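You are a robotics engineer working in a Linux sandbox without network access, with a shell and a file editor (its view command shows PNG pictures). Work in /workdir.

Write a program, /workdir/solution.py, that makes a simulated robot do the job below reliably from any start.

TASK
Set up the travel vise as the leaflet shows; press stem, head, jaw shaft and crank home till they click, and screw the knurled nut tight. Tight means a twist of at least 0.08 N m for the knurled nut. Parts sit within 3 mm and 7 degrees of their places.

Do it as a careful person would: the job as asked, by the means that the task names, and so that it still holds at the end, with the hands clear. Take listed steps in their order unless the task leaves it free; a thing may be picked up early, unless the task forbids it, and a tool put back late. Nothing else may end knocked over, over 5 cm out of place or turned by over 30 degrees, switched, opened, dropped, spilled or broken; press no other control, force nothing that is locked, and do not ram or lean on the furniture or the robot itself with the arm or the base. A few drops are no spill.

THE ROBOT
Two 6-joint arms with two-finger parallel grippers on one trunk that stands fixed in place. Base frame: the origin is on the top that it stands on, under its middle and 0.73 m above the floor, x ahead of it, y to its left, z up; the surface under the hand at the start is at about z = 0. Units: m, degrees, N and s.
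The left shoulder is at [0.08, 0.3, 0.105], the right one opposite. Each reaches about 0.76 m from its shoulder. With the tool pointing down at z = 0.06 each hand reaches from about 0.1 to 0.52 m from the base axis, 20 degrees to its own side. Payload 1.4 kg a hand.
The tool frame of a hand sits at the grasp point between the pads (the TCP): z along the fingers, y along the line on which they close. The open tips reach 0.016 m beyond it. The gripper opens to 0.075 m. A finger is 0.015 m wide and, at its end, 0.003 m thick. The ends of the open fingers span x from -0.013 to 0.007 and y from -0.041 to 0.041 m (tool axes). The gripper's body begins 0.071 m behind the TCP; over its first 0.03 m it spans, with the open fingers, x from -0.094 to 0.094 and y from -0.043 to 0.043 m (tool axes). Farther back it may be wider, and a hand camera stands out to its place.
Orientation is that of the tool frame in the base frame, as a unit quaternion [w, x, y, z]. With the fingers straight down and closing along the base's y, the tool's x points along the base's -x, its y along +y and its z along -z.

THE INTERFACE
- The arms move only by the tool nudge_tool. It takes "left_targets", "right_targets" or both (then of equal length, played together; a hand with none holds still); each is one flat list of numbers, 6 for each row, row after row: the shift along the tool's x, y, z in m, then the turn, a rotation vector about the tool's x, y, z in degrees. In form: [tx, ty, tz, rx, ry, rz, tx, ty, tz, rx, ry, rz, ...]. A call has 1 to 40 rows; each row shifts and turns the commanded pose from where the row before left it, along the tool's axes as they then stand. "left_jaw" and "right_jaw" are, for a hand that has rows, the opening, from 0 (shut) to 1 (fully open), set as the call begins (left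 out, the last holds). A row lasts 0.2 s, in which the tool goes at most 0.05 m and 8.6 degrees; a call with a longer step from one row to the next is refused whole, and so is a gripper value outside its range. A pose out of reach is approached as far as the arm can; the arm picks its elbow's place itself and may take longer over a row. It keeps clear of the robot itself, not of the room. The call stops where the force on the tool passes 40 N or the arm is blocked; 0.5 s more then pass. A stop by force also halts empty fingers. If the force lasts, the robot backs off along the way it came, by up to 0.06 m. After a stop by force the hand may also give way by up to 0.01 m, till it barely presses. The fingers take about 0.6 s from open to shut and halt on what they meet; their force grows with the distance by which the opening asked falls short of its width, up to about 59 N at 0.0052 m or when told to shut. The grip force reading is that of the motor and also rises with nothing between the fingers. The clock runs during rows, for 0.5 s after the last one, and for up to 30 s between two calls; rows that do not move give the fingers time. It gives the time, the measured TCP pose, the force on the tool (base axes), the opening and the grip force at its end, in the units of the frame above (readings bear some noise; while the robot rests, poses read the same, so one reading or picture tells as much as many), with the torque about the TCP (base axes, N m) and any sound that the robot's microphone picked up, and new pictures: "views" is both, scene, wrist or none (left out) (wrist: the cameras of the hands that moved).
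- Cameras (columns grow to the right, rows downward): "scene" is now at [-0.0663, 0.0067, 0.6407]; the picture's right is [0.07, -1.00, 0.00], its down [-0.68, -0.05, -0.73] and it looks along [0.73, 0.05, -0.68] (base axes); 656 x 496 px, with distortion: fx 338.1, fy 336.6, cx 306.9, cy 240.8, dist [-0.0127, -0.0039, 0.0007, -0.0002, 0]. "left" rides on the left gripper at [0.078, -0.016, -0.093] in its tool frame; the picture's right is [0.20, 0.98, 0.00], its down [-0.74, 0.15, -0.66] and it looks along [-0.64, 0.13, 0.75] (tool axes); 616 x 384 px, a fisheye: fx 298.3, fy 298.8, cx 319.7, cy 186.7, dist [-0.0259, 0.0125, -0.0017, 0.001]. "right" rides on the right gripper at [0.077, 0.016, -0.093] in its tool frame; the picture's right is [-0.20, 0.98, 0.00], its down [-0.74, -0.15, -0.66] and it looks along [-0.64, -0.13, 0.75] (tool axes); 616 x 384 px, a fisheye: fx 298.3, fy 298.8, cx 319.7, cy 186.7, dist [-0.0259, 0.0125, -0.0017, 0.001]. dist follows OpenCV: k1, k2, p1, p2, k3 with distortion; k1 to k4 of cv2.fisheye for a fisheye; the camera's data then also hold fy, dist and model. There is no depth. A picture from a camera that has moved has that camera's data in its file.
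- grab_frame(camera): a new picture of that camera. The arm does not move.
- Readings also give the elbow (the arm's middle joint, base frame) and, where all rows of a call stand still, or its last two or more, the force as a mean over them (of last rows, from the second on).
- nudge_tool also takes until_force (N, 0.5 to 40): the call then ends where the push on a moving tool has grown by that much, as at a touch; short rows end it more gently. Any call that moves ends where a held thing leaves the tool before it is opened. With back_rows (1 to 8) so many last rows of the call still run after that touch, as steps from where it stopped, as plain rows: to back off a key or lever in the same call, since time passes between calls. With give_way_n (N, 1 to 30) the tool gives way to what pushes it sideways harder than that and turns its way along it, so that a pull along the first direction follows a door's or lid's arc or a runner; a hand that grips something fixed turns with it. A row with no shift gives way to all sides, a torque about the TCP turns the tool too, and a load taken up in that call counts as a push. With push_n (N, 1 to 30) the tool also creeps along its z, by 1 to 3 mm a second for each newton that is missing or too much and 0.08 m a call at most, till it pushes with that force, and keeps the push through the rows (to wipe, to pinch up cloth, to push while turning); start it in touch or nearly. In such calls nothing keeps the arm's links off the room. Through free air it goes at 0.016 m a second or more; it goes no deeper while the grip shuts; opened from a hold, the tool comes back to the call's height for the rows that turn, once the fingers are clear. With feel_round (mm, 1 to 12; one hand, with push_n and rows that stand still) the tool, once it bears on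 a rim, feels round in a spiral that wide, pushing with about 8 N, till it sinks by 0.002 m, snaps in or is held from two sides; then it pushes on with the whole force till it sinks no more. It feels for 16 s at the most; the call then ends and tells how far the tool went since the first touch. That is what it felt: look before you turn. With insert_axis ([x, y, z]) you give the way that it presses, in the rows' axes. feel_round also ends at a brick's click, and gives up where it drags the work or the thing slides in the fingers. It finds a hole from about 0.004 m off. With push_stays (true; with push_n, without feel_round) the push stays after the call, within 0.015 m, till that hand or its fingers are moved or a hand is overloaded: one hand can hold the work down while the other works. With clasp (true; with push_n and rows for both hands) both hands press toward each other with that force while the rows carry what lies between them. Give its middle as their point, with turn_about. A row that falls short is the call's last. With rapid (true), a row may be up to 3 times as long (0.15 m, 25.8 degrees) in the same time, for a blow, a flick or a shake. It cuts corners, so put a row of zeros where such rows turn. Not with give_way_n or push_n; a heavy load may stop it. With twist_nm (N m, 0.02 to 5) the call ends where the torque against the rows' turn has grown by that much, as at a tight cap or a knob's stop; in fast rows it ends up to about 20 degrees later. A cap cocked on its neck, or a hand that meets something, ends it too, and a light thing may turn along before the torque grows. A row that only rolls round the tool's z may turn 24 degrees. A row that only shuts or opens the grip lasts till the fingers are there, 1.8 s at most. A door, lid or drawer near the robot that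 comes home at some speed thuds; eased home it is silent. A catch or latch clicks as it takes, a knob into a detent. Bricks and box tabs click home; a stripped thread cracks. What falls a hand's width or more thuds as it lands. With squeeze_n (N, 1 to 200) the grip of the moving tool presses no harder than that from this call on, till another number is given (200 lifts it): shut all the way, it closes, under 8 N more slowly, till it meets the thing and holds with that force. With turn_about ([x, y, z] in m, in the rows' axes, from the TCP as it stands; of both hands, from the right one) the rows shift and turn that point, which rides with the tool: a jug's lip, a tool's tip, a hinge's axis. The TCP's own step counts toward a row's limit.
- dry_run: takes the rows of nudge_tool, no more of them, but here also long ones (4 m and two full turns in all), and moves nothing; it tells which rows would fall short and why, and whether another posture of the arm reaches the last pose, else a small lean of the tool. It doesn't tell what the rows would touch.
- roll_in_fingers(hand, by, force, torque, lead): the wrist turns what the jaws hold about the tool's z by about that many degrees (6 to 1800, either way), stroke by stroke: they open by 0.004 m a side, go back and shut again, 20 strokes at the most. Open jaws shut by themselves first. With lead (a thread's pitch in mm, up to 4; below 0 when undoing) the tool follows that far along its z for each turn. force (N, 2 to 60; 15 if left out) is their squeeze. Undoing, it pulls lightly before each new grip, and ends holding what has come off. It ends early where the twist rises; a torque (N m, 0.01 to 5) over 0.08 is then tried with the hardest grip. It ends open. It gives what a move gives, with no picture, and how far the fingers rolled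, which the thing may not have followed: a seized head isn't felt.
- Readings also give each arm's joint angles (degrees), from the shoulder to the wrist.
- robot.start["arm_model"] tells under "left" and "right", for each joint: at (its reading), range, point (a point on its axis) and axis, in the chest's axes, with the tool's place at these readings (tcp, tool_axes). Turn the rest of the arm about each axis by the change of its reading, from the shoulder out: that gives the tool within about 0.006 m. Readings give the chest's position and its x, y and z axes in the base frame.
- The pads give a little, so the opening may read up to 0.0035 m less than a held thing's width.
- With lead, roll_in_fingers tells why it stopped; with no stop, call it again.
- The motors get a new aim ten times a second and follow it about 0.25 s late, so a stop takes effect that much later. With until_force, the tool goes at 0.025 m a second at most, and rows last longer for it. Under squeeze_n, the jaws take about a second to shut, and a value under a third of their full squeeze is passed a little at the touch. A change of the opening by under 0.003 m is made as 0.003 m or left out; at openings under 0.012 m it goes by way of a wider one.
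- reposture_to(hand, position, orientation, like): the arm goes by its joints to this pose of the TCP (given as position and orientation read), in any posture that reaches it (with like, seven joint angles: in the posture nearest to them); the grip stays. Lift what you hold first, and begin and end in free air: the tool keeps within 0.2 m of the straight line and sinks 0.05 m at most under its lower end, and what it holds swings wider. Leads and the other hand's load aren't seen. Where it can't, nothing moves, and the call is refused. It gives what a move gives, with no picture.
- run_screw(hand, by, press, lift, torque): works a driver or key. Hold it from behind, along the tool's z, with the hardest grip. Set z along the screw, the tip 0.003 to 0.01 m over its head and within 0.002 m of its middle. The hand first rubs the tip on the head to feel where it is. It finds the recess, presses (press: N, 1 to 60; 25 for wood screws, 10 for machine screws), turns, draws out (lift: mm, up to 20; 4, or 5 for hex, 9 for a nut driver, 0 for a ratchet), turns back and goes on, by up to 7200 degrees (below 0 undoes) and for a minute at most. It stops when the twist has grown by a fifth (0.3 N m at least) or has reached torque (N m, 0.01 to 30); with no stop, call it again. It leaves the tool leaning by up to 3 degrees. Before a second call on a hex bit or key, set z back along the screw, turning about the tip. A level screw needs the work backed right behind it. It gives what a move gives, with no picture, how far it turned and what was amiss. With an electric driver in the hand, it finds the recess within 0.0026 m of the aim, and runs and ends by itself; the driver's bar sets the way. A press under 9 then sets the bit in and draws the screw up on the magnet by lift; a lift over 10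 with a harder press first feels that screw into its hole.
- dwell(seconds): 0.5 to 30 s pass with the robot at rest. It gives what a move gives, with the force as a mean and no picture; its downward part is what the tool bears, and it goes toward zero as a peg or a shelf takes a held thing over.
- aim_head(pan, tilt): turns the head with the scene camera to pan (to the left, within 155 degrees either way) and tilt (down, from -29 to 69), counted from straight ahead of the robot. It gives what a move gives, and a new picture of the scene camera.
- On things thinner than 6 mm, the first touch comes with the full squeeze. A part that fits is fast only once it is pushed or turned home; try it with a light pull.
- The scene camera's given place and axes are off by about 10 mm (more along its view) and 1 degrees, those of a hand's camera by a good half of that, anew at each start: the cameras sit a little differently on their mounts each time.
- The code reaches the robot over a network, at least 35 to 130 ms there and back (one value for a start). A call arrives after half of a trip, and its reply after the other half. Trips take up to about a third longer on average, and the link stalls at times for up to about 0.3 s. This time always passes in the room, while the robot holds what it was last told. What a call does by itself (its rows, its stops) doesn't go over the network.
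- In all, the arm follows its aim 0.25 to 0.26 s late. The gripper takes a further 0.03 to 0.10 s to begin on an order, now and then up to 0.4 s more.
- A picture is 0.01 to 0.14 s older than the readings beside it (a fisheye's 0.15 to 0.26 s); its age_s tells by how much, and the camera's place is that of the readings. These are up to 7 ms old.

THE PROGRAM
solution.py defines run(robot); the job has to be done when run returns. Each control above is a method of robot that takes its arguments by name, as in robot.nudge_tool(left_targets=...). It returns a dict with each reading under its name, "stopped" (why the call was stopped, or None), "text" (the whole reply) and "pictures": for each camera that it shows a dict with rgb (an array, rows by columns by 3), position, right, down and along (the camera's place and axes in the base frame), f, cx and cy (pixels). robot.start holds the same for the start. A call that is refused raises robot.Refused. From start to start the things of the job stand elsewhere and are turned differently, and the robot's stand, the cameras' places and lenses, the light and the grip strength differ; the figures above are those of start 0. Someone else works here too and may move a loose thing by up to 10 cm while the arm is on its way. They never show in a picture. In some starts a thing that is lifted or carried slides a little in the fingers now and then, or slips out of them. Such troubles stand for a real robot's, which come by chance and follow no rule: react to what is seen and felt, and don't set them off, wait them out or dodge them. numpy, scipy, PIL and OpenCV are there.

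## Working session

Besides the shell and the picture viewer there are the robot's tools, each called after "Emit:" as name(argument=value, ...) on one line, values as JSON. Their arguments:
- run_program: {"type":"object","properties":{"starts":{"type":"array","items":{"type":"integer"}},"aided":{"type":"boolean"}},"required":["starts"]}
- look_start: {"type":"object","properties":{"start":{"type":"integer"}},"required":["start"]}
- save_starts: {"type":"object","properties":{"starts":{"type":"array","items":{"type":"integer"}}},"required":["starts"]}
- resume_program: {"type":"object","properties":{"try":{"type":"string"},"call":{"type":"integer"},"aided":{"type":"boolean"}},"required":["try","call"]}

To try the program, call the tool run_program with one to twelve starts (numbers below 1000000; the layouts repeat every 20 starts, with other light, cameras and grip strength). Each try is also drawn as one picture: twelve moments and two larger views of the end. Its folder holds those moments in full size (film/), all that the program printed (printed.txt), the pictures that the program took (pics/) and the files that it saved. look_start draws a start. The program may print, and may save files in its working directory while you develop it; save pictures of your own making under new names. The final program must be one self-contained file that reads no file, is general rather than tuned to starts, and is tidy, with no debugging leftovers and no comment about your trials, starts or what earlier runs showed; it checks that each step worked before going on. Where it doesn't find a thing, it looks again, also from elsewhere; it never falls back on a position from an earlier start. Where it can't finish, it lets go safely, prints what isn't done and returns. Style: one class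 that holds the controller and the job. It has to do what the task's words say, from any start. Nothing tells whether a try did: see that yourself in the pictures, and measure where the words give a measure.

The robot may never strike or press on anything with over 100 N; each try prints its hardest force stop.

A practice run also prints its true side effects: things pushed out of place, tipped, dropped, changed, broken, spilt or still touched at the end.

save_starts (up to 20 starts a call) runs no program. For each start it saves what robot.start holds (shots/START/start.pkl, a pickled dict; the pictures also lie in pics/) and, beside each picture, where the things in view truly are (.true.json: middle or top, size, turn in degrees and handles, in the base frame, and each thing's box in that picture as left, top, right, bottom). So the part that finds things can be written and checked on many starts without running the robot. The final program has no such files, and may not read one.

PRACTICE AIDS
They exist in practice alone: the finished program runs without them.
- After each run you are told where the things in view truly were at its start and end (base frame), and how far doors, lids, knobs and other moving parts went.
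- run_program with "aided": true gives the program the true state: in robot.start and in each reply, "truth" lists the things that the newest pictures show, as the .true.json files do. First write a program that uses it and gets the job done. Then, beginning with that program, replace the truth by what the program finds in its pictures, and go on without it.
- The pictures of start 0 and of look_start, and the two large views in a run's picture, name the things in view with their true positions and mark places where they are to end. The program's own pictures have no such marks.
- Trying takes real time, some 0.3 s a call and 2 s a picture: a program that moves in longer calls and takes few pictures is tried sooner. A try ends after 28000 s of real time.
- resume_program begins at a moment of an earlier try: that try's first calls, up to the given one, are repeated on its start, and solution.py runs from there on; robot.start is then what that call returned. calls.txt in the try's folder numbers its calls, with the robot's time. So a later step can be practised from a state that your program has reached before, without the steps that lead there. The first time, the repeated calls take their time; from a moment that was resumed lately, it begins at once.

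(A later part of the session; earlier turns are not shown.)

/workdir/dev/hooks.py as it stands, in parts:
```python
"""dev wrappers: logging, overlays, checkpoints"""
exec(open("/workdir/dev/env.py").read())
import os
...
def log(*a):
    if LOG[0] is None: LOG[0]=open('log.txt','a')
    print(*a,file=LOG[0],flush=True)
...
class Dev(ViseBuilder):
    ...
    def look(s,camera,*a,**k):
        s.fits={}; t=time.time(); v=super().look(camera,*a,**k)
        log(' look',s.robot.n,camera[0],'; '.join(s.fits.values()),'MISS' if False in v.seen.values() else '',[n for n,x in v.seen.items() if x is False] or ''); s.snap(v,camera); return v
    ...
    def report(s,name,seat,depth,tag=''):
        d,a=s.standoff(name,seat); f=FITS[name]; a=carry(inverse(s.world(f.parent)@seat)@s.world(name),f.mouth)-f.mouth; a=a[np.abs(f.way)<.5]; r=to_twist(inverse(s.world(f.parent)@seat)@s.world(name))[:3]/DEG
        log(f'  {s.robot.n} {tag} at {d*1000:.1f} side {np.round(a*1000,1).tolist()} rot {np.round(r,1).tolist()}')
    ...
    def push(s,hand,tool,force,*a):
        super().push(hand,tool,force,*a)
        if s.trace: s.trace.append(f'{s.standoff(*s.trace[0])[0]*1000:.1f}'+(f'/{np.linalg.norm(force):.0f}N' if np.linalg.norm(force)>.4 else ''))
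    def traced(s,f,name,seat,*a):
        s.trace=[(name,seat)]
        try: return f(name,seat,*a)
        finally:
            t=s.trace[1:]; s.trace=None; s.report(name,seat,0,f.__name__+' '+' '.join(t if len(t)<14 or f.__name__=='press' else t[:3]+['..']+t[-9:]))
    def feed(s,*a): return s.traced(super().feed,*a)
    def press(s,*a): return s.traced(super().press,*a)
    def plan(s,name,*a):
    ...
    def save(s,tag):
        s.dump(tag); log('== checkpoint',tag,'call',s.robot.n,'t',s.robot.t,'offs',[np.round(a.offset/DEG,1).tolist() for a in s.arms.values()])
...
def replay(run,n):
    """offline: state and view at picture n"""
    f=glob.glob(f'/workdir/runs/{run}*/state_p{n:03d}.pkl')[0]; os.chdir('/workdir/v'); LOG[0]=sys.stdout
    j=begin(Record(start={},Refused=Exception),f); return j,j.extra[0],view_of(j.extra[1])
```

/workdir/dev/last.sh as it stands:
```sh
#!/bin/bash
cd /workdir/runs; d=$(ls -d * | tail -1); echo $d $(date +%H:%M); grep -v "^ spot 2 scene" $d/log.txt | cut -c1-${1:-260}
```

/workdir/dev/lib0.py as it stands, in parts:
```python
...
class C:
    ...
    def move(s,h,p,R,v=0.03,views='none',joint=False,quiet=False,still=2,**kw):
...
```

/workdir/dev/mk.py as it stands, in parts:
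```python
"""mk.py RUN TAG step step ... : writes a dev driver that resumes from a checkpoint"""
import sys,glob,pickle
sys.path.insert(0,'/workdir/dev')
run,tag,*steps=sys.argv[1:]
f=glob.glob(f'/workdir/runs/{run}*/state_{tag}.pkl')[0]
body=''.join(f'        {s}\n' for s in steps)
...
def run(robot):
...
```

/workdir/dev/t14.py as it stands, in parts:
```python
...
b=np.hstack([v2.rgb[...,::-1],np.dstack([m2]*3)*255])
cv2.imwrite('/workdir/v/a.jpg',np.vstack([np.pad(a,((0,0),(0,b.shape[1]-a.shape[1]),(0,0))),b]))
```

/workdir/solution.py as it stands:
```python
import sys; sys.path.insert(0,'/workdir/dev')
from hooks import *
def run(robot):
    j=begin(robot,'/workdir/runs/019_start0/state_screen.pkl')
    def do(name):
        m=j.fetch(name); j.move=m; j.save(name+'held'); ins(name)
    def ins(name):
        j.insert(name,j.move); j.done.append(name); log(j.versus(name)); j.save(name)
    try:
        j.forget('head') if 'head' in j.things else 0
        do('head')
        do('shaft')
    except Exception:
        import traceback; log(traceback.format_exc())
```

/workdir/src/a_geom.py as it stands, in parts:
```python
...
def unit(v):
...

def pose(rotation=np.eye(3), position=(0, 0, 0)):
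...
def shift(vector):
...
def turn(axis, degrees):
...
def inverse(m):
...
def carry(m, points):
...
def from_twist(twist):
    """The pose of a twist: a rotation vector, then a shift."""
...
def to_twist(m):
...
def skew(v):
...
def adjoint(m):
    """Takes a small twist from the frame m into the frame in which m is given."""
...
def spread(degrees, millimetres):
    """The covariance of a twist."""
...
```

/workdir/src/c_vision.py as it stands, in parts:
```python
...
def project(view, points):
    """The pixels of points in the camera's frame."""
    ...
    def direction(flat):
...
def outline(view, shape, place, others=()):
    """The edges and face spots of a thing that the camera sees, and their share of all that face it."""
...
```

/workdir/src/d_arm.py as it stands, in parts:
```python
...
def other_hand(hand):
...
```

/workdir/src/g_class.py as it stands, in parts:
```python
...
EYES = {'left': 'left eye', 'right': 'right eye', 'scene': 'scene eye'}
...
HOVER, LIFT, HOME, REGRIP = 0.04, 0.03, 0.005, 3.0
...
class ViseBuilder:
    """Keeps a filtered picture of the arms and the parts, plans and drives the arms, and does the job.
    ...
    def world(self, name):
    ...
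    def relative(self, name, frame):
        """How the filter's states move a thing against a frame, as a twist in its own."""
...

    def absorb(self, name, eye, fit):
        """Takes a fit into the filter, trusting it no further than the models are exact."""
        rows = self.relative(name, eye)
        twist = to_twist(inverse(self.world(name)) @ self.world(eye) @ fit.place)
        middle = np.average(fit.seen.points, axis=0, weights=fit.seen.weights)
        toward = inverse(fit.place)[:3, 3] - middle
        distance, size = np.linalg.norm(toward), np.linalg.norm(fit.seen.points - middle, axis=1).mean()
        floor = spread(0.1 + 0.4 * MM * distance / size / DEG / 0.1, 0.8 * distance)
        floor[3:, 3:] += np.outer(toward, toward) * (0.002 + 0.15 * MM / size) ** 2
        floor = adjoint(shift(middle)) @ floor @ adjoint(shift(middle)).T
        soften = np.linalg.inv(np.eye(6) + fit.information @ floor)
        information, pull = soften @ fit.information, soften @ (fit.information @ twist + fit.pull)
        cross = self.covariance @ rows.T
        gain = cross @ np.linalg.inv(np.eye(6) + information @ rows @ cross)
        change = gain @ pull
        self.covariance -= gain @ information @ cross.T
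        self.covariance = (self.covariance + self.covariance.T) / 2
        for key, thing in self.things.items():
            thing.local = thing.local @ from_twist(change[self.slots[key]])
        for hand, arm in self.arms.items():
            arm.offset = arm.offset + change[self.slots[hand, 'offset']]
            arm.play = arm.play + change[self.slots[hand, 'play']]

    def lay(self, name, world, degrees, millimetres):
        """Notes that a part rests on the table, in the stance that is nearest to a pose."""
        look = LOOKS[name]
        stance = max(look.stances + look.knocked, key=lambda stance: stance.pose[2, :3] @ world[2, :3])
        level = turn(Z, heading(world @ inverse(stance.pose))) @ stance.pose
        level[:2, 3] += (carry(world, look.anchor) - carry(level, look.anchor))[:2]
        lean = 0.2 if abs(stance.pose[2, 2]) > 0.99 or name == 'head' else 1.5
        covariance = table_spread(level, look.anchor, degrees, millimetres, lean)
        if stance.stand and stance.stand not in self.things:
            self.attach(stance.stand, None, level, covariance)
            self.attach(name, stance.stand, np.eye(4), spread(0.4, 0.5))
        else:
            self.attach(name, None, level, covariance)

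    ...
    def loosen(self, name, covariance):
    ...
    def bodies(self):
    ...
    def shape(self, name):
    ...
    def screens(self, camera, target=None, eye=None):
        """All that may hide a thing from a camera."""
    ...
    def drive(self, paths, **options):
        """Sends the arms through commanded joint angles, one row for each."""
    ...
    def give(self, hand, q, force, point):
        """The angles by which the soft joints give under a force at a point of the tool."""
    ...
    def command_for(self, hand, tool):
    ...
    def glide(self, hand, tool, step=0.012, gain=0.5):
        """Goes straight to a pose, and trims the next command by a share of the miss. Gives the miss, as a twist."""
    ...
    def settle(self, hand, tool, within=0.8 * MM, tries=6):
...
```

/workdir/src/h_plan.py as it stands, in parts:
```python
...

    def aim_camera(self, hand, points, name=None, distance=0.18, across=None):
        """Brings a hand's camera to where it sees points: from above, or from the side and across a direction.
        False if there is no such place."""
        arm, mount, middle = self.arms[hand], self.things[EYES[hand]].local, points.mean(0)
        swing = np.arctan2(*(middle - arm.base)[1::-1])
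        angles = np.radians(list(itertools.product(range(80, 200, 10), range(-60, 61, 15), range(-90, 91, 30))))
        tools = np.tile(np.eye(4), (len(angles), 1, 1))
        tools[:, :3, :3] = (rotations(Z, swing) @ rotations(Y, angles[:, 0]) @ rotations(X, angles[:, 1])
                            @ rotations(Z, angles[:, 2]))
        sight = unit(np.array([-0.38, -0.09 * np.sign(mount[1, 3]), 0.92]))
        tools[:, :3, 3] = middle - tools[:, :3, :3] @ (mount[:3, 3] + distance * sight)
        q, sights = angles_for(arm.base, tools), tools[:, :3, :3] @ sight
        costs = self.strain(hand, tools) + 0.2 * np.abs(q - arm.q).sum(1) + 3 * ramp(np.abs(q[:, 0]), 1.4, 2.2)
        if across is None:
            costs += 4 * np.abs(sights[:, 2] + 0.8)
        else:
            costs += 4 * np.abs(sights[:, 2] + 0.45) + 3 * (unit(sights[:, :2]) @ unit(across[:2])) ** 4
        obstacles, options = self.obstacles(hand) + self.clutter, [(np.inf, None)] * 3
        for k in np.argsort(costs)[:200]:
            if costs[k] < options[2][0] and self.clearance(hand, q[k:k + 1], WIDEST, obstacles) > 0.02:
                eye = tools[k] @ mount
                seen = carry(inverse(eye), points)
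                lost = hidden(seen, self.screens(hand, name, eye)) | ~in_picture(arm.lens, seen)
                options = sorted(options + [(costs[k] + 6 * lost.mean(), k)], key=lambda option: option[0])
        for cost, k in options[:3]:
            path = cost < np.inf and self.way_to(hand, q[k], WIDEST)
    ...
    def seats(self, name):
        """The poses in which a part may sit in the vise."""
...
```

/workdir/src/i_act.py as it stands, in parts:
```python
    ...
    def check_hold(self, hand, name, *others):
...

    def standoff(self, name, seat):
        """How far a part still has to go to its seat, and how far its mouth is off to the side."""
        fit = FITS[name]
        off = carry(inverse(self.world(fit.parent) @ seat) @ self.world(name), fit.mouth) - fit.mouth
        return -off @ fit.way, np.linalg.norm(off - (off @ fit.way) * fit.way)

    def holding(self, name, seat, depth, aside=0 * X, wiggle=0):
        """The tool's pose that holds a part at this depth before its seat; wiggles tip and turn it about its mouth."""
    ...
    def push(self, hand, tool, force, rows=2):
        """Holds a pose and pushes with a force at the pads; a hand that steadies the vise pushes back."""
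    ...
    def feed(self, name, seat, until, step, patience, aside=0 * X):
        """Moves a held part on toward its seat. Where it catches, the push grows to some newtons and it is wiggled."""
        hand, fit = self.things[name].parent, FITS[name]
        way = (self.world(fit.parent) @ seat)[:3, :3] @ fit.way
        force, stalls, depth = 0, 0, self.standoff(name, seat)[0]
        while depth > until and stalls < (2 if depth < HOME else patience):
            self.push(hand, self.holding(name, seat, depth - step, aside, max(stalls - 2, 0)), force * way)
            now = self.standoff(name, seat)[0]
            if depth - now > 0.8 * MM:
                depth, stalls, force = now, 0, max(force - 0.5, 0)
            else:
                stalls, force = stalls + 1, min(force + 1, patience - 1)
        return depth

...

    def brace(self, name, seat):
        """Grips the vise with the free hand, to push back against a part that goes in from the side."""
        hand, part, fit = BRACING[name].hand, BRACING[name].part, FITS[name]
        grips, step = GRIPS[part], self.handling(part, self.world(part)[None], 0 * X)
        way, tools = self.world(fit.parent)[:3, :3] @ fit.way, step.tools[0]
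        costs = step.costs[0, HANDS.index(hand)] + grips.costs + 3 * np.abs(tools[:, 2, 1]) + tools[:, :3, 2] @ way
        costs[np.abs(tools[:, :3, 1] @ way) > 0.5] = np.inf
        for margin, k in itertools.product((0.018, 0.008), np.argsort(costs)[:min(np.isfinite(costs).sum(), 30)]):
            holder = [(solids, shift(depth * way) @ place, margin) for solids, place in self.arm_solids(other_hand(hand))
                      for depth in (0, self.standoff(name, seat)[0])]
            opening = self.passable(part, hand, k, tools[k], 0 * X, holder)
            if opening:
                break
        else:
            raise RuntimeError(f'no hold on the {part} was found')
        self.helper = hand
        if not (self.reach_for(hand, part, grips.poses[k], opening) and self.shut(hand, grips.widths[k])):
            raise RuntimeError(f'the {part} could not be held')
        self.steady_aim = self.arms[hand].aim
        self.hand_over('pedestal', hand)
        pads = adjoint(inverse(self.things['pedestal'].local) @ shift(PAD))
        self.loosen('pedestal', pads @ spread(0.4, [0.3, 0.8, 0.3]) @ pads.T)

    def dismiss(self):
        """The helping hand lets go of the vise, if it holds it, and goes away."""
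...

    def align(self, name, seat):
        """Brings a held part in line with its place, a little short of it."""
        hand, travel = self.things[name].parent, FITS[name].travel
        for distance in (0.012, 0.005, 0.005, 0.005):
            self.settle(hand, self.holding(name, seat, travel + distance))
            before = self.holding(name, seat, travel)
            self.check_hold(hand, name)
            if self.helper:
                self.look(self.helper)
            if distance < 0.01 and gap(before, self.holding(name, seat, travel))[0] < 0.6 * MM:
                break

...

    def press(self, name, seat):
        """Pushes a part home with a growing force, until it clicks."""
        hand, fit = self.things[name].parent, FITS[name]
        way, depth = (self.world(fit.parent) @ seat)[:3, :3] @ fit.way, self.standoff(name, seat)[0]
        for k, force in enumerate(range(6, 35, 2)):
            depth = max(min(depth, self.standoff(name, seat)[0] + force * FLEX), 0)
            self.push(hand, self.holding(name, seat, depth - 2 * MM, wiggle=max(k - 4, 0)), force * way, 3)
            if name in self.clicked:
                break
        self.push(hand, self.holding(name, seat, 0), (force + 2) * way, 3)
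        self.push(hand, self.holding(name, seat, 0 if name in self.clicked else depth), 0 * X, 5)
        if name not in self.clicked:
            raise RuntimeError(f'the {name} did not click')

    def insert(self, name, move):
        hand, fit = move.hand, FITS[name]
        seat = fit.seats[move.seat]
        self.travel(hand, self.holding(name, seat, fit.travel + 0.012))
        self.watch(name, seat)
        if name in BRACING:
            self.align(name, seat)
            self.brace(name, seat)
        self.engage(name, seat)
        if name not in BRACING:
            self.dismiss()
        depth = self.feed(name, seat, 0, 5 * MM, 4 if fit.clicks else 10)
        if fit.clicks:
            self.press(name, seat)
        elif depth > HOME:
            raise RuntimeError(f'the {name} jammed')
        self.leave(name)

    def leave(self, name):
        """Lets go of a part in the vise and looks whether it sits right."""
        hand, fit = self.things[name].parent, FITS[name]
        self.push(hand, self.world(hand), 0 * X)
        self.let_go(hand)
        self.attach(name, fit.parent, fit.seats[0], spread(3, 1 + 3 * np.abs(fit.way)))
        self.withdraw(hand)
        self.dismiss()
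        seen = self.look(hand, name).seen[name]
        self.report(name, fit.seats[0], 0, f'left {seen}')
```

```bash
cd /workdir; dev/last.sh 220
```

```text
028_start0 00:40
 spot 397 scene head True head 71 at [340.5, -183.6, 11.0] yaw -94.2 err [-4.5, 2.4, -0.0] tyaw -93.0 tilt 90 5.1s
 look 399 r   
 spot 399 right head False None at [340.5, -183.6, 11.0] yaw -94.2 err [46.5, -46.6, -0.0] tyaw -42.0 tilt 90 0.6s
 spot 399 right head False None at [340.5, -183.6, 11.0] yaw -94.2 err [46.5, -46.6, -0.0] tyaw -42.0 tilt 90 1.6s
 spot 400 scene head False None  4.2s
 look 402 l pede 89 d2.4,0.3; scre 78 d2.0,0.9; rest 70; stem 66 d0.5,0.2; slee 83  
 spot 402 left head True head 79 at [287.0, -137.1, 11.0] yaw -42.1 err [-7.0, -1.1, -0.0] tyaw -42.0 tilt 90 5.2s
 look 404 r   
 spot 404 right head True head 80 d1.2,0.3 at [287.8, -137.8, 11.0] yaw -41.8 err [-6.2, -1.8, -0.0] tyaw -42.0 tilt 90 0.5s
PLAN head left grip 136 seat None cost 10.9 open 65 q [-55.0, 49.0, 61.0, 68.0, 100.0, -103.0] -> [-33.0, 15.0, 114.0, 56.0, 82.0, 57.0] [322.0, 205.0, 11.0] 1.0s
 look 408 l head 81 d2.4,0.3; pede 88 d1.3,0.2; scre 61 d1.3,0.4  
 look 412 l head 77 d0.5,0.1; pede 82 d0.6,0.0; scre 60  
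 jaw 416 left 0 -> 40.5 59.6
 look 418 l head 68 d0.7,0.2; pede 85 d0.9,0.1; scre 59 d0.5,0.3  
 look 423 l head 66  
 look 437 l head 64 d2.7,0.1  
PLAN head left grip 131 seat None cost 7.3 open 65 q [-3.0, 3.0, 129.0, 45.0, 130.0, 86.0] -> [13.0, 3.0, 140.0, 47.0, 129.0, -73.0] [268.0, 200.0, 29.0] 0.8s
 look 441 l head 77 d1.0,0.2  
 look 443 l head 77 d1.2,0.2  
 jaw 451 left 0 -> 40.5 59.6
 look 453 l head 78 d0.7,0.5  
 look 458 l head 69  
 look 469 l head 65 d3.8,0.9  
PLAN head left grip 16 seat 0 cost 0.0 open 46 q [-27.0, -15.0, 138.0, 40.0, 81.0, -27.0] -> [-71.0, 9.0, 91.0, 61.0, 96.0, 16.0] [170.0, -38.0, 135.0] 0.0s
 look 473 l head 74 d1.0,0.1  
 look 476 l head 71 d0.5,0.1  
 jaw 484 left 0 -> 21.6 58.9
 look 486 l head 66 d1.1,0.6  
== checkpoint headheld call 486 t 559.3 offs [[-0.4, 0.9, -0.4, 2.3, -2.6, -2.5], [0.5, 0.3, -0.5, 1.7, 1.0, -1.1]]
 route right None 3.9s
 route right None 4.4s
 route right None 3.5s
 look 495 l head 75; pede 83; scre 79; rest 85 d0.5,0.2; stem 65; slee 65  
 look 496 r scre 82 d5.4,1.8; rest 84; stem 72; head 69; slee 80  
 look 498 l head 75; pede 82 d0.6,0.1; scre 78; stem 68; slee 78  
 look 499 r scre 82; rest 84; stem 64; head 68; slee 79  
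  518 feed 15.2 14.8 14.4/1N 14.4/0N 12.6/1N 12.4/1N 11.4/2N 11.3/1N 11.3/2N 10.6/3N 10.8/4N 9.9/4N at 9.9 side [-0.5, 0.9] rot [-1.3, -0.1, 1.4]
 look 519 l head 75; pede 84 d0.5,0.1; scre 78; rest 75; stem 74; slee 80  
 route right None 4.2s
  528 feed 10.9 10.5/1N 10.3/2N 7.4/3N 6.9/2N 6.8/3N 6.8/3N 6.9/3N at 6.9 side [0.6, -0.2] rot [1.0, -2.3, -1.0]
   # 535 nudge_tool None heard: snap
  537 press 6.1/6N 5.3/8N 4.8/10N 3.8/12N 3.3/14N 2.8/16N -1.8/18N -2.2/20N 0.6 at 0.6 side [0.8, -0.1] rot [-0.1, -0.3, 0.3]
 look 542 l head 78 d1.9,0.7; pede 88; scre 75; rest 59 d0.7,0.4; slee 83  
  542 left True at -0.3 side [0.5, 0.5] rot [-0.1, -0.6, 0.1]
at [171.4, -38.7, 129.3] yaw -87.8 err [-6.6, -0.7, 0.3] tyaw -88.0 tilt 1
== checkpoint head call 542 t 649.9 offs [[-0.4, 0.9, -0.4, 2.3, -2.6, -2.5], [0.1, 0.4, -0.4, 1.8, 0.3, -1.7]]
 look 544 r   
 spot 544 right shaft True shaf 67 d6.3,2.7 at [295.3, -26.4, 24.0] yaw -89.2 err [-9.7, 3.6, -0.0] tyaw 90.0 tilt 90 0.3s
PLAN shaft right grip 29 seat 0 cost 0.2 open 38 q [42.0, 9.0, 117.0, 33.0, 68.0, -44.0] -> [57.0, -20.0, 117.0, 58.0, 73.0, -32.0] [172.0, -59.0, 135.0] 0.0s
 look 548 r shaf 61 d3.0,0.3; pede 82 d2.3,0.4; scre 67 d1.4,0.6; head 65 d0.8,1.3; slee 81  
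 look 552 r shaf 58 d1.3,0.3; pede 74; scre 72; head 86 d0.5,0.9; slee 83  
 jaw 556 right 0 -> 12.7 59.0
 look 558 r shaf 67 d1.4,0.8; pede 74 d1.2,0.2; scre 78 d0.8,0.1; head 84; slee 83  
== checkpoint shaftheld call 558 t 675.7 offs [[-0.4, 0.9, -0.5, 2.4, -2.7, -2.4], [0.1, 0.6, -0.6, 1.9, 0.3, -1.5]]
 look 562 r shaf 71; scre 66 d1.5,0.2; rest 66  
 look 563 l scre 64 d1.8,0.2; rest 76 d0.6,0.2; shaf 68 d0.9,0.4; head 67; slee 79  
 look 566 r shaf 69; pede 83; scre 63; rest 70  
 look 567 l scre 63; rest 77; shaf 64; head 68; slee 81  
 look 570 l head 71 d2.3,0.3; scre 70 d0.6,0.2; rest 62  
 look 573 l head 65 d1.5,0.4; scre 65; rest 64; stem 67  
 jaw 576 left 0 -> 21.6 59.0
 look 583 r shaf 67; scre 65 d0.8,0.1; rest 67; slee 62  
 look 584 l scre 62 d0.7,0.2; rest 66; stem 74; head 58  
 look 588 r shaf 70; pede 82; scre 63; rest 70; slee 62  
 look 589 l scre 64; rest 67; stem 63; head 57  
  604 feed 51.4 51.1/1N 50.7/2N 49.9/3N 50.1/2N 49.9/3N 49.5/4N 49.7/4N 49.4/4N at 49.4 side [1.7, -1.2] rot [1.8, -0.2, 1.1]
 look 605 r shaf 72; pede 83 d2.7,0.4; scre 62 d0.6,0.1; rest 71 d0.5,0.2  
 look 611 r shaf 71; scre 62 d0.7,0.1; rest 65; slee 60  
 look 612 l scre 64; rest 66; stem 60; head 58  
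 look 617 r shaf 70; pede 84 d0.9,0.2; scre 64; rest 72; slee 60  
 look 618 l scre 64; rest 67; stem 64; head 60  
  637 feed 51.3 50.9/1N 50.6/2N 50.1/3N 50.3/2N 50.0/3N 50.0/4N 49.8/4N 49.7/4N at 49.7 side [-0.7, -1.7] rot [1.4, -0.3, 1.4]
 look 638 r shaf 70; pede 83 d2.0,0.3; scre 61; rest 70; slee 61  
 look 643 r shaf 70; scre 64 d1.1,0.2; rest 66; slee 60  
 look 644 l scre 64; rest 67; stem 64 MISS ['head']
 look 648 r shaf 70; pede 82 d0.7,0.1; scre 63; rest 70; slee 60  
 look 649 l scre 63; rest 68; stem 61; head 57  
  667 feed 51.3 50.9/1N 50.5/2N 50.6/1N 50.3/2N 50.0/3N 50.0/4N 50.2/4N at 50.2 side [1.0, -0.8] rot [1.8, -0.4, 1.3]
 look 668 r shaf 72; pede 83 d2.8,0.4; scre 59 d0.5,0.1; rest 69; slee 60  
 look 674 r shaf 70; scre 64 d0.7,0.1; rest 67  
 look 675 l scre 64; rest 69; stem 61; head 57  
 look 678 r shaf 72; pede 84 d0.5,0.1; scre 64; rest 71; slee 63  
 look 679 l scre 64; rest 70; stem 63; head 57  
  700 feed 51.3 50.4/1N 51.2/0N 50.5/1N 50.2/2N 49.7/3N 49.6/4N 49.9/3N 49.6/4N 49.8/4N 49.9/4N 49.9/4N at 49.9 side [1.5, -1.2] rot [1.5, -0.5, 1.2]
 look 701 r shaf 72; pede 84 d2.2,0.3; scre 61 d0.5,0.1; rest 70  
 look 706 r shaf 71; scre 64 d1.2,0.2; rest 68; slee 58  
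 look 707 l scre 63; rest 62; stem 64; head 57  
 look 711 r shaf 71; pede 84; scre 64; rest 72; slee 61  
 look 712 l scre 63; rest 64; stem 64; head 57  
  734 feed 51.2 50.6/1N 50.9/0N 50.5/1N 50.3/2N 49.9/3N 49.8/4N 49.8/3N 49.8/4N 49.8/4N 49.6/4N 49.6/4N at 49.6 side [0.3, -2.3] rot [2.0, -0.2, 0.7]
 look 735 r shaf 72; pede 83 d1.8,0.3; scre 61; rest 72; slee 66  
 look 740 r shaf 71; scre 63 d1.0,0.2; rest 66 d0.6,0.1; slee 61  
 look 741 l scre 61; rest 66; stem 62; head 58  
 look 745 r shaf 73; pede 84; scre 62; rest 72; slee 57  
 look 746 l scre 62; rest 65; stem 62; head 56  
  765 feed 51.0 51.1 50.3/1N 49.8/2N 50.1/1N 49.7/2N 49.3/3N 49.0/4N 49.2/4N at 49.2 side [1.8, 0.2] rot [1.7, -0.1, 1.1]
 look 766 r shaf 71; pede 83 d2.6,0.4; scre 61; rest 70; slee 58  
 look 773 r shaf 71; scre 63 d1.3,0.2; rest 65; slee 65  
 look 774 l scre 63; rest 62; stem 66; head 61  
 look 778 r shaf 71; pede 81 d1.3,0.2; scre 64; rest 69; slee 68  
 look 779 l scre 61; rest 61; stem 65; head 60  
  796 feed 50.6 50.6 50.1/1N 50.0/2N 50.2/3N 49.4/4N 49.7/3N 49.4/4N 49.4/4N 49.6/4N 49.4/4N at 49.4 side [2.1, -2.9] rot [1.8, -0.4, 1.3]
 look 797 r shaf 70; pede 84 d1.9,0.3; scre 60; rest 69  
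 look 804 r shaf 70; scre 64 d1.6,0.3; rest 68 d0.6,0.1; slee 57  
 look 805 l scre 63; rest 68; stem 65; head 60  
 look 812 r shaf 71; pede 85 d0.7,0.1; scre 61; rest 69; slee 70  
 look 813 l scre 64; rest 69; stem 64; head 61  
  832 feed 50.8 50.8 50.4/1N 50.1/2N 49.4/3N 50.0/2N 49.2/3N 49.3/4N 49.4/4N 49.3/4N at 49.3 side [0.3, -1.9] rot [1.6, -0.1, 1.0]
 look 833 r shaf 71; pede 82 d1.9,0.3; scre 65; rest 71; slee 66  
Traceback (most recent call last):
  File "solution.py", line 12, in run
    do('shaft')
    ~~^^^^^^^^^
  File "solution.py", line 6, in do
    m=j.fetch(name); j.move=m; j.save(name+'held'); ins(name)
                                                    ~~~^^^^^^
  File "solution.py", line 8, in ins
    j.insert(name,j.move); j.done.append(name); log(j.versus(name)); j.save(name)
    ~~~~~~~~^^^^^^^^^^^^^
  File "/tmp/src_1140156378.py", line 1756, in insert
    self.engage(name, seat)
    ~~~~~~~~~~~^^^^^^^^^^^^
  File "/tmp/src_1140156378.py", line 1732, in engage
    raise RuntimeError(f'the {name} did not go in')
RuntimeError: the shaft did not go in
```

```bash
cd /workdir; cat > dev/z.py <<'E'
"""zoomed overlay: z.py RUN part zoom n n ..  (raw | overlay) around part's point"""
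import sys; sys.path.insert(0,'/workdir/dev')
from hooks import *
run,part,half,*ns=sys.argv[1:]; half=float(half); rows=[]
part,*pt=part.split(':'); pt=np.array([float(x) for x in pt[0].split(',')])*MM if pt else MODELS[part].middle
for n in ns:
    j,c,v=replay(run,int(n)); ViseBuilder.look(j,c,view=v); back=inverse(j.world(EYES[c]))
    P=carry(back@j.world(part),pt); px=project(v,P); z=300/(half*MM/np.linalg.norm(P)*v.focal[0]); sg=-1 if v.fisheye else 1
    A=np.c_[np.eye(2)*z*sg,np.array([300,220])-px*z*sg]
    raw=cv2.warpAffine(gam(v.rgb[...,::-1],.6),A,(600,440),flags=cv2.INTER_CUBIC); im=raw.copy()
    for k,b in enumerate(j.bodies()):
        if b in LOOKS:
            o=outline(v,j.shape(b),back@j.world(b),j.screens(c,b))
            for p in o.pixels: cv2.circle(im,tuple(np.rint((A@np.r_[p,1])*16).astype(int)),18,[(0,255,0),(255,0,255),(0,255,255)][list(LOOKS).index(b)%3],-1,cv2.LINE_AA,4)
    cv2.putText(raw,n,(5,20),0,.7,(0,255,255),2); rows.append(np.hstack([raw,im]))
cv2.imwrite('/workdir/v/a.jpg',np.vstack(rows))
E
python dev/z.py 028 head:22,0,0 45 563 588 589 605
```

```text
(no output)
```

View /workdir/v/a.jpg

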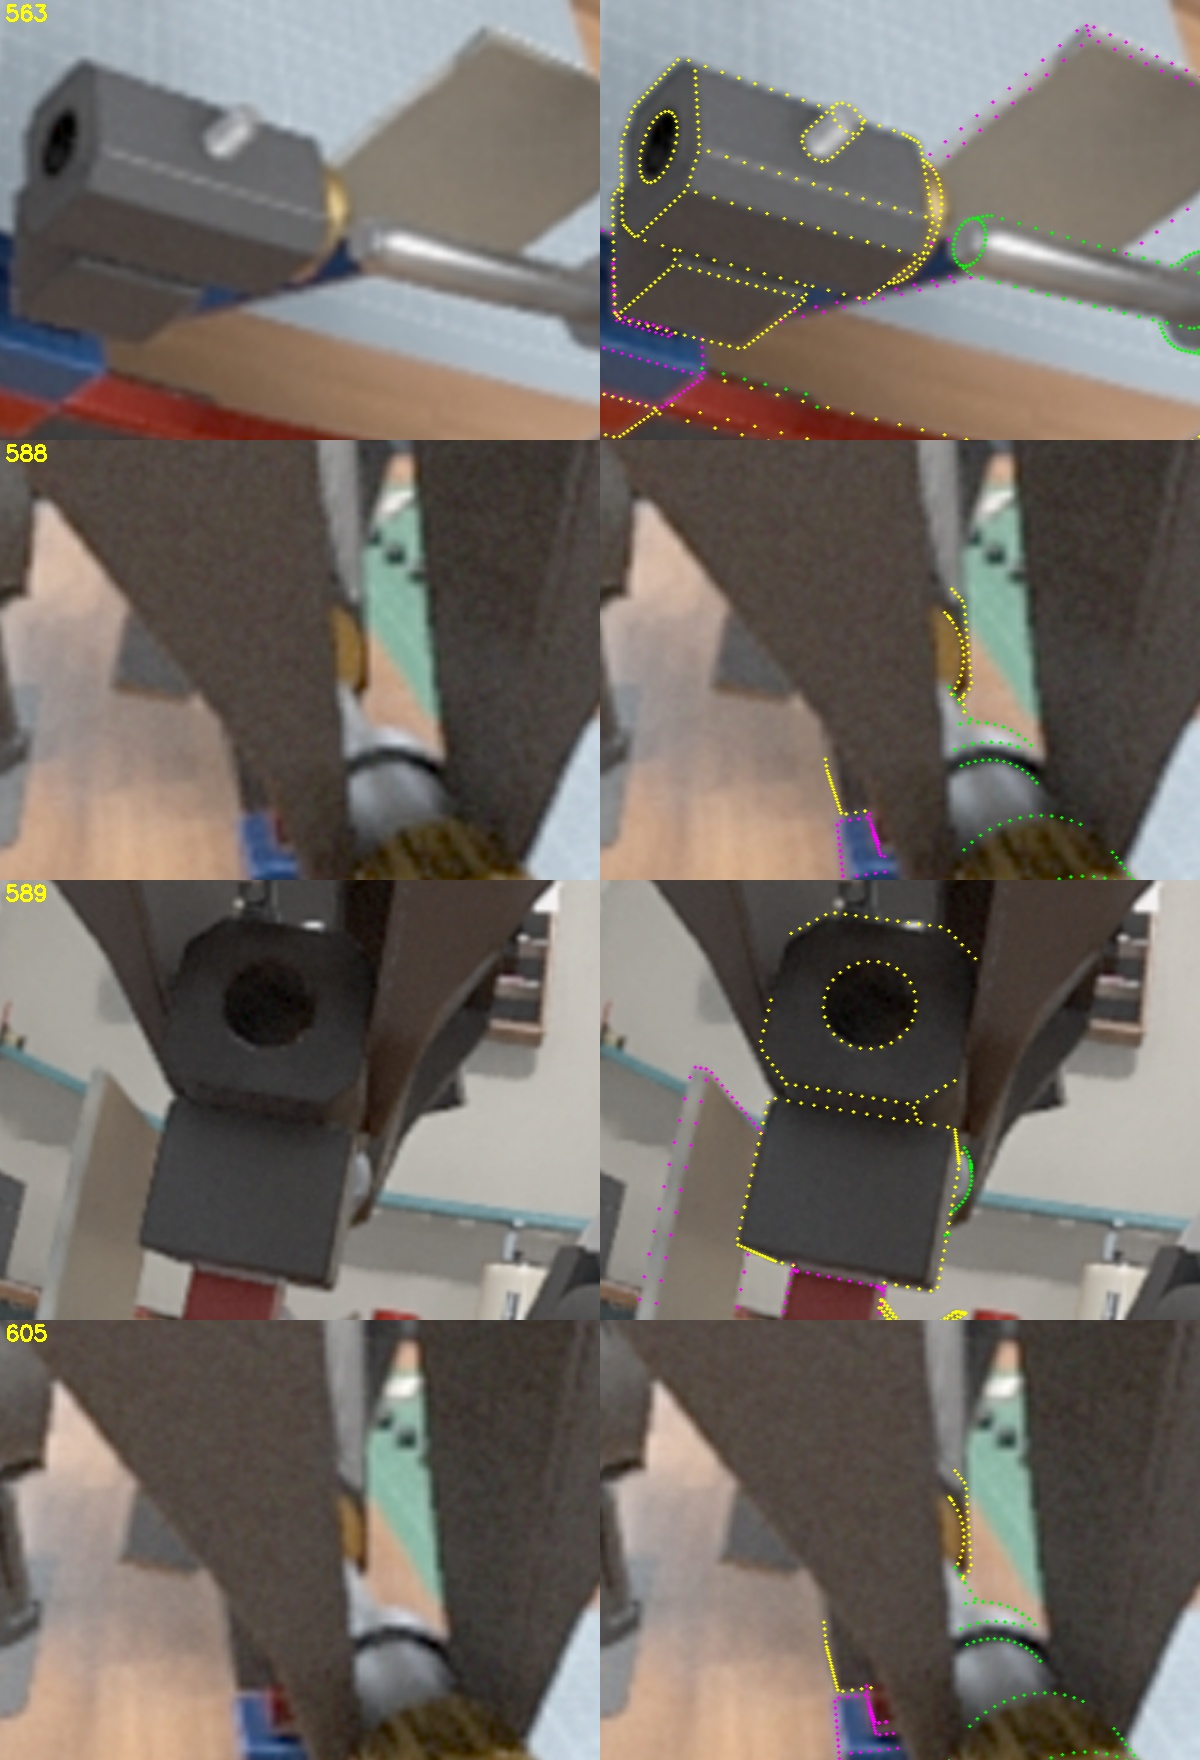

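```bash
cd /workdir; grep -h "feed" runs/023*/log.txt | cut -c1-200; cat > /tmp/x.py <<'E'
def exp(j):
    name='shaft'; seat=FITS[name].seats[0]; hand='right'; fit=FITS[name]
    way=(j.world(fit.parent)@seat)[:3,:3]@fit.way
    def st():
        a=(carry(inverse(j.world(fit.parent)@seat)@j.world(name),fit.mouth)-fit.mouth)*1000
        return f'{a[0]:.1f}({a[1]:.1f},{a[2]:.1f})'
    j.look('left'); j.settle(hand,j.holding(name,seat,fit.travel+0.004),0.6*MM); out=[st()]
    for d in (3,2,1,0,-1,-2):
        j.glide(hand,j.holding(name,seat,fit.travel+d*MM),gain=.4); out.append(st())
    log(' '.join(out))
    depth=j.standoff(name,seat)[0]
    for r in (1,2,3,4,5):
        out=[]
        for k in range(8):
            aside=r*MM*turn(fit.way,45*k)[:3,:3]@Y
            j.push(hand,j.holding(name,seat,depth,aside),2.5*way,1); out.append(st())
        log(r,' '.join(out))
        if j.standoff(name,seat)[0]<depth-4*MM: break
    j.look('right'); j.look('left'); j.report(name,seat,0); j.save('x')
E
python dev/mk.py 028 p589 "exec(open('/tmp/x.py').read(),globals()); exp(j)"
```

```text
  614 feed 49.0 48.6 47.6/1N 47.5/1N 42.2/2N at 42.2 side [-0.8, 1.2] rot [0.2, 0.3, 0.3]
  626 feed 39.6 34.7 30.3 26.2 22.9 19.2 14.3 10.4 6.0 3.0 -0.5 at -0.5 side [0.1, 0.9] rot [0.6, -0.2, -0.1]
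runs/028_start0 call 589
```

Emit:
resume_program(try="runs/028_start0", call=589, aided=true)

```text
start 0: the program ran to its end; ended at 747 s after 51 calls; force stops 0; side effects: tv head is still touched; tv shaft is still touched; picture: runs/029_start0/film.png
truly, at the start (base frame, m): vise pedestal middle [0.458, -0.019, 0.016], turned -177.0 degrees; brass sleeve middle [0.467, 0.079, 0.018], turned -114.0 degrees; bobbin rest middle [0.292, 0.137, 0.023], turned 70.0 degrees; sight screen middle [0.45, -0.23, 0.033], turned 129.0 degrees; square stem middle [0.485, 0.17, 0.06], turned -90.0 degrees; vise head middle [0.345, -0.186, 0.011], turned -93.0 degrees; jaw shaft middle [0.305, -0.03, 0.024], turned 90.0 degrees; rotary crank middle [0.421, 0.211, 0.008], turned 131.0 degrees; knurled nut middle [0.373, -0.12, 0.007], turned -169.0 degrees; sun gear middle [0.39, 0.315, 0.021], turned -80.0 degrees; crank knob middle [0.318, 0.312, 0.01], turned -90.0 degrees; planet gear middle [0.475, 0.325, 0.006], turned -67.0 degrees; planet gear middle [0.405, 0.39, 0.006], turned -44.0 degrees; crank arm middle [0.314, 0.397, 0.009], turned -102.0 degrees; planet gear middle [0.485, 0.405, 0.006], turned -90.0 degrees; pin cap middle [0.303, 0.49, 0.006], turned -90.0 degrees
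truly, at the end (base frame, m): vise pedestal middle [0.179, -0.073, 0.016], turned -88.0 degrees; brass sleeve middle [0.178, -0.038, 0.05], turned -178.0 degrees; bobbin rest middle [0.18, -0.102, 0.089], turned -88.0 degrees; sight screen middle [0.199, -0.094, 0.113], turned -88.0 degrees; square stem middle [0.178, -0.038, 0.066], turned -178.0 degrees; vise head middle [0.178, -0.038, 0.129], turned -88.0 degrees; jaw shaft middle [0.181, -0.115, 0.136], turned -134.0 degrees; rotary crank middle [0.421, 0.211, 0.008], turned 131.0 degrees; knurled nut middle [0.373, -0.12, 0.007], turned -169.0 degrees; sun gear middle [0.39, 0.315, 0.021], turned -80.0 degrees
```

```bash
cd /workdir; dev/last.sh 220
```

```text
029_start0 00:45
 look 590 l scre 67; rest 69; stem 62; head 59  
55.1(0.3,-0.0) 54.7(0.4,0.1) 53.7(0.6,-0.3) 52.3(0.4,0.6) 51.7(0.5,0.1) 51.8(0.8,-0.6) 51.3(0.2,-1.5)
1 50.7(2.3,-1.2) 50.3(1.6,-1.6) 50.4(1.6,-1.6) 50.1(1.1,-1.5) 50.2(1.1,-1.3) 50.1(1.2,-1.3) 50.3(1.7,-1.4) 50.3(1.3,-1.4)
2 50.7(2.4,-1.3) 50.7(1.9,-1.3) 50.2(1.4,-1.2) 50.1(1.2,-1.0) 50.2(1.2,-0.9) 50.2(0.9,0.9) 50.2(1.4,1.0) 50.7(2.4,1.2)
3 50.8(2.7,1.5) 50.2(2.1,1.1) 50.2(1.7,0.6) 50.0(1.7,0.4) 50.1(1.7,0.5) 50.1(1.7,0.6) 50.5(2.4,1.3) 50.8(3.1,1.2)
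4 50.8(3.2,1.2) 50.4(2.6,1.1) 50.0(1.5,0.7) 50.0(0.8,0.7) 49.9(0.5,0.9) 48.4(0.3,3.5) 48.5(1.4,3.5) 48.4(1.7,3.1)
5 48.4(2.0,2.8) 47.2(0.1,1.9) 46.8(-0.3,1.5) 44.4(-0.9,2.7) 44.2(-0.9,3.3) 45.0(0.3,3.3) 45.0(0.4,3.2) 44.9(1.0,3.1)
 look 639 r pede 80 d2.5,0.4; scre 60; rest 71; shaf 69  
 look 640 l scre 63; rest 65; stem 63; head 58  
  640  at 45.2 side [-0.4, 2.6] rot [-1.1, 0.7, 0.7]
== checkpoint x call 640 t 746.6 offs [[-0.4, 0.8, -0.3, 2.4, -2.6, -2.4], [0.1, 0.6, -0.6, 2.0, 0.3, -1.7]]
```

```bash
cd /workdir; python - <<'E'
p='src/g_class.py'; s=open(p).read()
old=s[s.index("    def absorb(self"):s.index("    def lay(self")]
new='''    def update(self, rows, information, pull):
        """The filter's step for a measurement in information form."""
        cross = self.covariance @ rows.T
        gain = cross @ np.linalg.inv(np.eye(6) + information @ rows @ cross)
        change = gain @ pull
        self.covariance -= gain @ information @ cross.T
        self.covariance = (self.covariance + self.covariance.T) / 2
        for key, thing in self.things.items():
            thing.local = thing.local @ from_twist(change[self.slots[key]])
        for hand, arm in self.arms.items():
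            arm.offset = arm.offset + change[self.slots[hand, 'offset']]
            arm.play = arm.play + change[self.slots[hand, 'play']]

    def absorb(self, name, eye, fit):
        """Takes a fit into the filter, trusting it no further than the models are exact."""
        twist = to_twist(inverse(self.world(name)) @ self.world(eye) @ fit.place)
        middle = np.average(fit.seen.points, axis=0, weights=fit.seen.weights)
        toward = inverse(fit.place)[:3, 3] - middle
        distance, size = np.linalg.norm(toward), np.linalg.norm(fit.seen.points - middle, axis=1).mean()
        floor = spread(0.1 + 0.4 * MM * distance / size / DEG / 0.1, 0.8 * distance)
        floor[3:, 3:] += np.outer(toward, toward) * (0.002 + 0.15 * MM / size) ** 2
        floor = adjoint(shift(middle)) @ floor @ adjoint(shift(middle)).T
        soften = np.linalg.inv(np.eye(6) + fit.information @ floor)
        self.update(self.relative(name, eye), soften @ fit.information, soften @ (fit.information @ twist + fit.pull))

'''
s=s.replace(old,new); open(p,'w').write(s)

p='src/h_plan.py'; s=open(p).read()
s=s.replace('''    def aim_camera(self, hand, points, name=None, distance=0.18, across=None):
        """Brings a hand's camera to where it sees points: from above, or from the side and across a direction.
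        False if there is no such place."""''','''    def aim_camera(self, hand, points, name=None, distance=0.18, slope=0.8, across=0 * X):
        """Brings a hand's camera to where it sees points, looking down by the sine of a slope and across a direction.
        False if there is no such place."""''')
s=s.replace('''        if across is None:
            costs += 4 * np.abs(sights[:, 2] + 0.8)
        else:
            costs += 4 * np.abs(sights[:, 2] + 0.45) + 3 * (unit(sights[:, :2]) @ unit(across[:2])) ** 4
''','''        costs += 4 * np.abs(sights[:, 2] + slope) + 3 * (unit(sights[:, :2]) @ unit(across[:2])) ** 4
''')
s=s.replace("range(80, 200, 10), range(-60, 61, 15)","range(60, 200, 10), range(-60, 61, 15)")
open(p,'w').write(s)

p='src/i_act.py'; s=open(p).read()
a=s.index("    def standoff(self"); b=s.index("    def brace(self")
s=s[:a]+'''    def offset(self, name, seat):
        """Where the mouth of a part is, from its place when the part sits in its seat."""
        fit = FITS[name]
        return carry(inverse(self.world(fit.parent) @ seat) @ self.world(name), fit.mouth) - fit.mouth

    def depth(self, name, seat):
        """How far a part still has to go."""
        return -self.offset(name, seat) @ FITS[name].way

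    def holding(self, name, seat, depth, aside=0 * X, wiggle=0):
        """The tool's pose that holds a part at this depth before its seat; wiggles tip and turn it about its mouth."""
        fit = FITS[name]
        tip = turn(turn(fit.way, 145 * wiggle)[:3, :3] @ Y, 2 * (wiggle > 0)) @ turn(fit.way, (0, 2, -2)[wiggle % 3])
        return (self.world(fit.parent) @ seat @ shift(fit.mouth + aside - depth * fit.way) @ tip @ shift(-fit.mouth)
                @ inverse(self.things[name].local))

    def pushing(self, hand, tool, force):
        """The command that holds a pose and pushes with a force at the pads."""
        return self.command_for(hand, tool) + self.give(hand, self.angles(hand), force, PAD)

    def push(self, hand, tool, force, rows=2):
        """Holds a pose and pushes; a hand that steadies the vise pushes back."""
        aims = {hand: self.pushing(hand, tool, force)}
        if self.steady_aim is not None:
            aims[self.helper] = self.steady_aim + self.give(self.helper, self.angles(self.helper), -force, PAD)
        rows = max(rows, *(int(np.abs(aim - self.arms[h].aim).max() / (3 * DEG)) + 1 for h, aim in aims.items()))
        self.drive({h: np.linspace(self.arms[h].aim, aim, rows + 1)[1:] for h, aim in aims.items()})

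    def way(self, name):
        return self.world(FITS[name].parent)[:3, :3] @ FITS[name].way

    def feed(self, name, seat, until, step, most):
        """Moves a held part on toward its seat. Where it catches, the push grows to a force and it is wiggled."""
        hand, force, stalls, depth = self.things[name].parent, 0, 0, self.depth(name, seat)
        while depth > until and stalls < (2 if depth < HOME else most + 2):
            self.push(hand, self.holding(name, seat, depth - step, wiggle=max(stalls - 2, 0)), force * self.way(name))
            if depth - self.depth(name, seat) > 0.8 * MM:
                depth, stalls, force = self.depth(name, seat), 0, max(force - 0.5, 0)
            else:
                stalls, force = stalls + 1, min(force + 1, most)
        return depth

    def seek(self, name, seat, until):
        """Rubs a held part round the mouth of its place in a growing spiral, till it drops in."""
        hand, fit, depth = self.things[name].parent, FITS[name], self.depth(name, seat)
        for angles in np.arange(0, 6 * 360, 30).reshape(-1, 4):
            asides = [(1.5 + angle / 360) * MM * turn(fit.way, angle)[:3, :3] @ Y for angle in angles]
            twist = pose(turn(self.way(name), 3 * np.sin(angles[0] * 0.4 * DEG))[:3, :3])
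            mouth = shift(carry(self.world(name), fit.mouth))
            tools = [mouth @ twist @ inverse(mouth) @ self.holding(name, seat, depth - 2 * MM, aside) for aside in asides]
            self.drive({hand: [self.pushing(hand, tool, 1.5 * self.way(name)) for tool in tools]})
            if self.depth(name, seat) < max(until, depth - 2.5 * MM):
                return

    def centre(self, name, seat):
        """Takes into the filter that the mouth of a held part is in its place."""
        fit = FITS[name]
        sideways = (np.eye(3) - np.outer(fit.way, fit.way)) / (0.6 * MM)
        rows = sideways @ np.c_[-skew(fit.mouth), np.eye(3)]
        self.loosen(name, spread(0, 1.5))
        self.update(self.relative(name, fit.parent), rows.T @ rows, -rows.T @ sideways @ self.offset(name, seat))

    def watch(self, name, seat, slope, across):
        """Brings the free hand's camera to where it sees a held part and its place."""
        hand, fit = other_hand(self.things[name].parent), FITS[name]
        mouth = carry(self.world(fit.parent) @ seat, fit.mouth - fit.travel * fit.way)
        points = mouth + 0.014 * np.array([Z, -Z, Z / 2, -Z / 2, X / 2, -X / 2, Y / 2, -Y / 2])
        if self.aim_camera(hand, points - 0.012 * self.way(name) * (name in BRACING), None, 0.22, slope, across):
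            self.helper = hand

'''+s[b:]
s=s.replace("self.standoff(name, seat)[0]","self.depth(name, seat)")
a=s.index("    def align(self"); b=s.index("    def press(self")
s=s[:a]+'''    def align(self, name, seat, distances):
        """Brings a held part in line with its place, a little short of it, till new pictures change nothing."""
        hand, travel = self.things[name].parent, FITS[name].travel
        for distance in distances:
            self.settle(hand, self.holding(name, seat, travel + distance))
            before = self.holding(name, seat, travel)
            self.check_hold(hand, name)
            if self.helper:
                self.look(self.helper)
            if distance == distances[-1] and gap(before, self.holding(name, seat, travel))[0] < 0.6 * MM:
                break

    def engage(self, name, seat):
        """Starts a held part into its place; after a miss it draws back and looks anew."""
        hand, fit = self.things[name].parent, FITS[name]
        inside, most = fit.travel - 5 * MM, 2 if name in BRACING else 4
        for _ in range(3):
            self.align(name, seat, (0.012, 0.005, 0.005, 0.005))
            self.settle(hand, self.holding(name, seat, fit.travel + 0.004), 0.6 * MM)
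            for distance in (3, 2, 1, 0):
                self.glide(hand, self.holding(name, seat, fit.travel + distance * MM), gain=0.4)
            if self.feed(name, seat, inside, 2.5 * MM, 2) > inside:
                self.seek(name, seat, inside)
                self.feed(name, seat, inside, 2.5 * MM, most)
            self.check_hold(hand, name)
            offset = self.offset(name, seat)
            if self.depth(name, seat) < inside + 1.5 * MM and np.linalg.norm(np.cross(offset, fit.way)) < 6 * MM:
                return self.centre(name, seat)
            self.push(hand, self.holding(name, seat, fit.travel + 0.006), 0 * X)
        raise RuntimeError(f'the {name} did not go in')

'''+s[b:]
a=s.index("    def insert(self"); b=s.index("    def leave(self")
s=s[:a]+'''    def insert(self, name, move):
        hand, fit = move.hand, FITS[name]
        seat = fit.seats[move.seat]
        self.travel(hand, self.holding(name, seat, fit.travel + 0.012))
        if name in BRACING:
            self.watch(name, seat, 0.9, 0 * X)
            self.align(name, seat, (0.012, 0.006))
            self.watch(name, seat, 0.1, self.way(name))
        else:
            self.watch(name, seat, 0.45, self.world(fit.parent)[:3, 3] - self.world(EYES[hand])[:3, 3])
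        self.engage(name, seat)
        if name in BRACING:
            self.brace(name, seat)
        else:
            self.dismiss()
        depth = self.feed(name, seat, 0, 5 * MM, 3 if fit.clicks else 9)
        if fit.clicks:
            self.press(name, seat)
        elif depth > HOME:
            raise RuntimeError(f'the {name} jammed')
        self.leave(name)

'''+s[b:]
s=s.replace("way, depth = (self.world(fit.parent) @ seat)[:3, :3] @ fit.way, self.depth(name, seat)","way, depth = self.way(name), self.depth(name, seat)")
s=s.replace("        hand, fit = self.things[name].parent, FITS[name]\n        way, depth = self.way(name)","        hand = self.things[name].parent\n        way, depth = self.way(name)")
open(p,'w').write(s)

p='dev/hooks.py'; s=open(p).read()
s=s.replace("d,a=s.standoff(name,seat); f=FITS[name]; a=carry(inverse(s.world(f.parent)@seat)@s.world(name),f.mouth)-f.mouth;","d=s.depth(name,seat); f=FITS[name]; a=s.offset(name,seat);")
s=s.replace("s.standoff(*s.trace[0])[0]","s.depth(*s.trace[0])")
s=s.replace("    def press(s,*a):","    def seek(s,*a): return s.traced(super().seek,*a)\n    def press(s,*a):")
open(p,'w').write(s)
E
python dev/mk.py 028 shaftheld "ins('shaft')" "do('crank')"
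```

```text
runs/028_start0 call 558
```

Emit:
resume_program(try="runs/028_start0", call=558, aided=true)

```text
start 0: the program ran to its end; ended at 764 s after 84 calls; force stops 0; side effects: tv head is still touched; tv shaft is still touched; picture: runs/030_start0/film.png
truly, at the start (base frame, m): vise pedestal middle [0.458, -0.019, 0.016], turned -177.0 degrees; brass sleeve middle [0.467, 0.079, 0.018], turned -114.0 degrees; bobbin rest middle [0.292, 0.137, 0.023], turned 70.0 degrees; sight screen middle [0.45, -0.23, 0.033], turned 129.0 degrees; square stem middle [0.485, 0.17, 0.06], turned -90.0 degrees; vise head middle [0.345, -0.186, 0.011], turned -93.0 degrees; jaw shaft middle [0.305, -0.03, 0.024], turned 90.0 degrees; rotary crank middle [0.421, 0.211, 0.008], turned 131.0 degrees; knurled nut middle [0.373, -0.12, 0.007], turned -169.0 degrees; sun gear middle [0.39, 0.315, 0.021], turned -80.0 degrees; crank knob middle [0.318, 0.312, 0.01], turned -90.0 degrees; planet gear middle [0.475, 0.325, 0.006], turned -67.0 degrees; planet gear middle [0.405, 0.39, 0.006], turned -44.0 degrees; crank arm middle [0.314, 0.397, 0.009], turned -102.0 degrees; planet gear middle [0.485, 0.405, 0.006], turned -90.0 degrees; pin cap middle [0.303, 0.49, 0.006], turned -90.0 degrees
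truly, at the end (base frame, m): vise pedestal middle [0.179, -0.073, 0.016], turned -88.0 degrees; brass sleeve middle [0.178, -0.038, 0.05], turned -178.0 degrees; bobbin rest middle [0.18, -0.102, 0.089], turned -88.0 degrees; sight screen middle [0.199, -0.094, 0.113], turned -88.0 degrees; square stem middle [0.178, -0.038, 0.066], turned -178.0 degrees; vise head middle [0.178, -0.038, 0.129], turned -88.0 degrees; jaw shaft middle [0.179, -0.069, 0.135], turned -72.0 degrees; rotary crank middle [0.421, 0.211, 0.008], turned 131.0 degrees; knurled nut middle [0.373, -0.12, 0.007], turned -169.0 degrees; sun gear middle [0.39, 0.315, 0.021], turned -80.0 degrees
```

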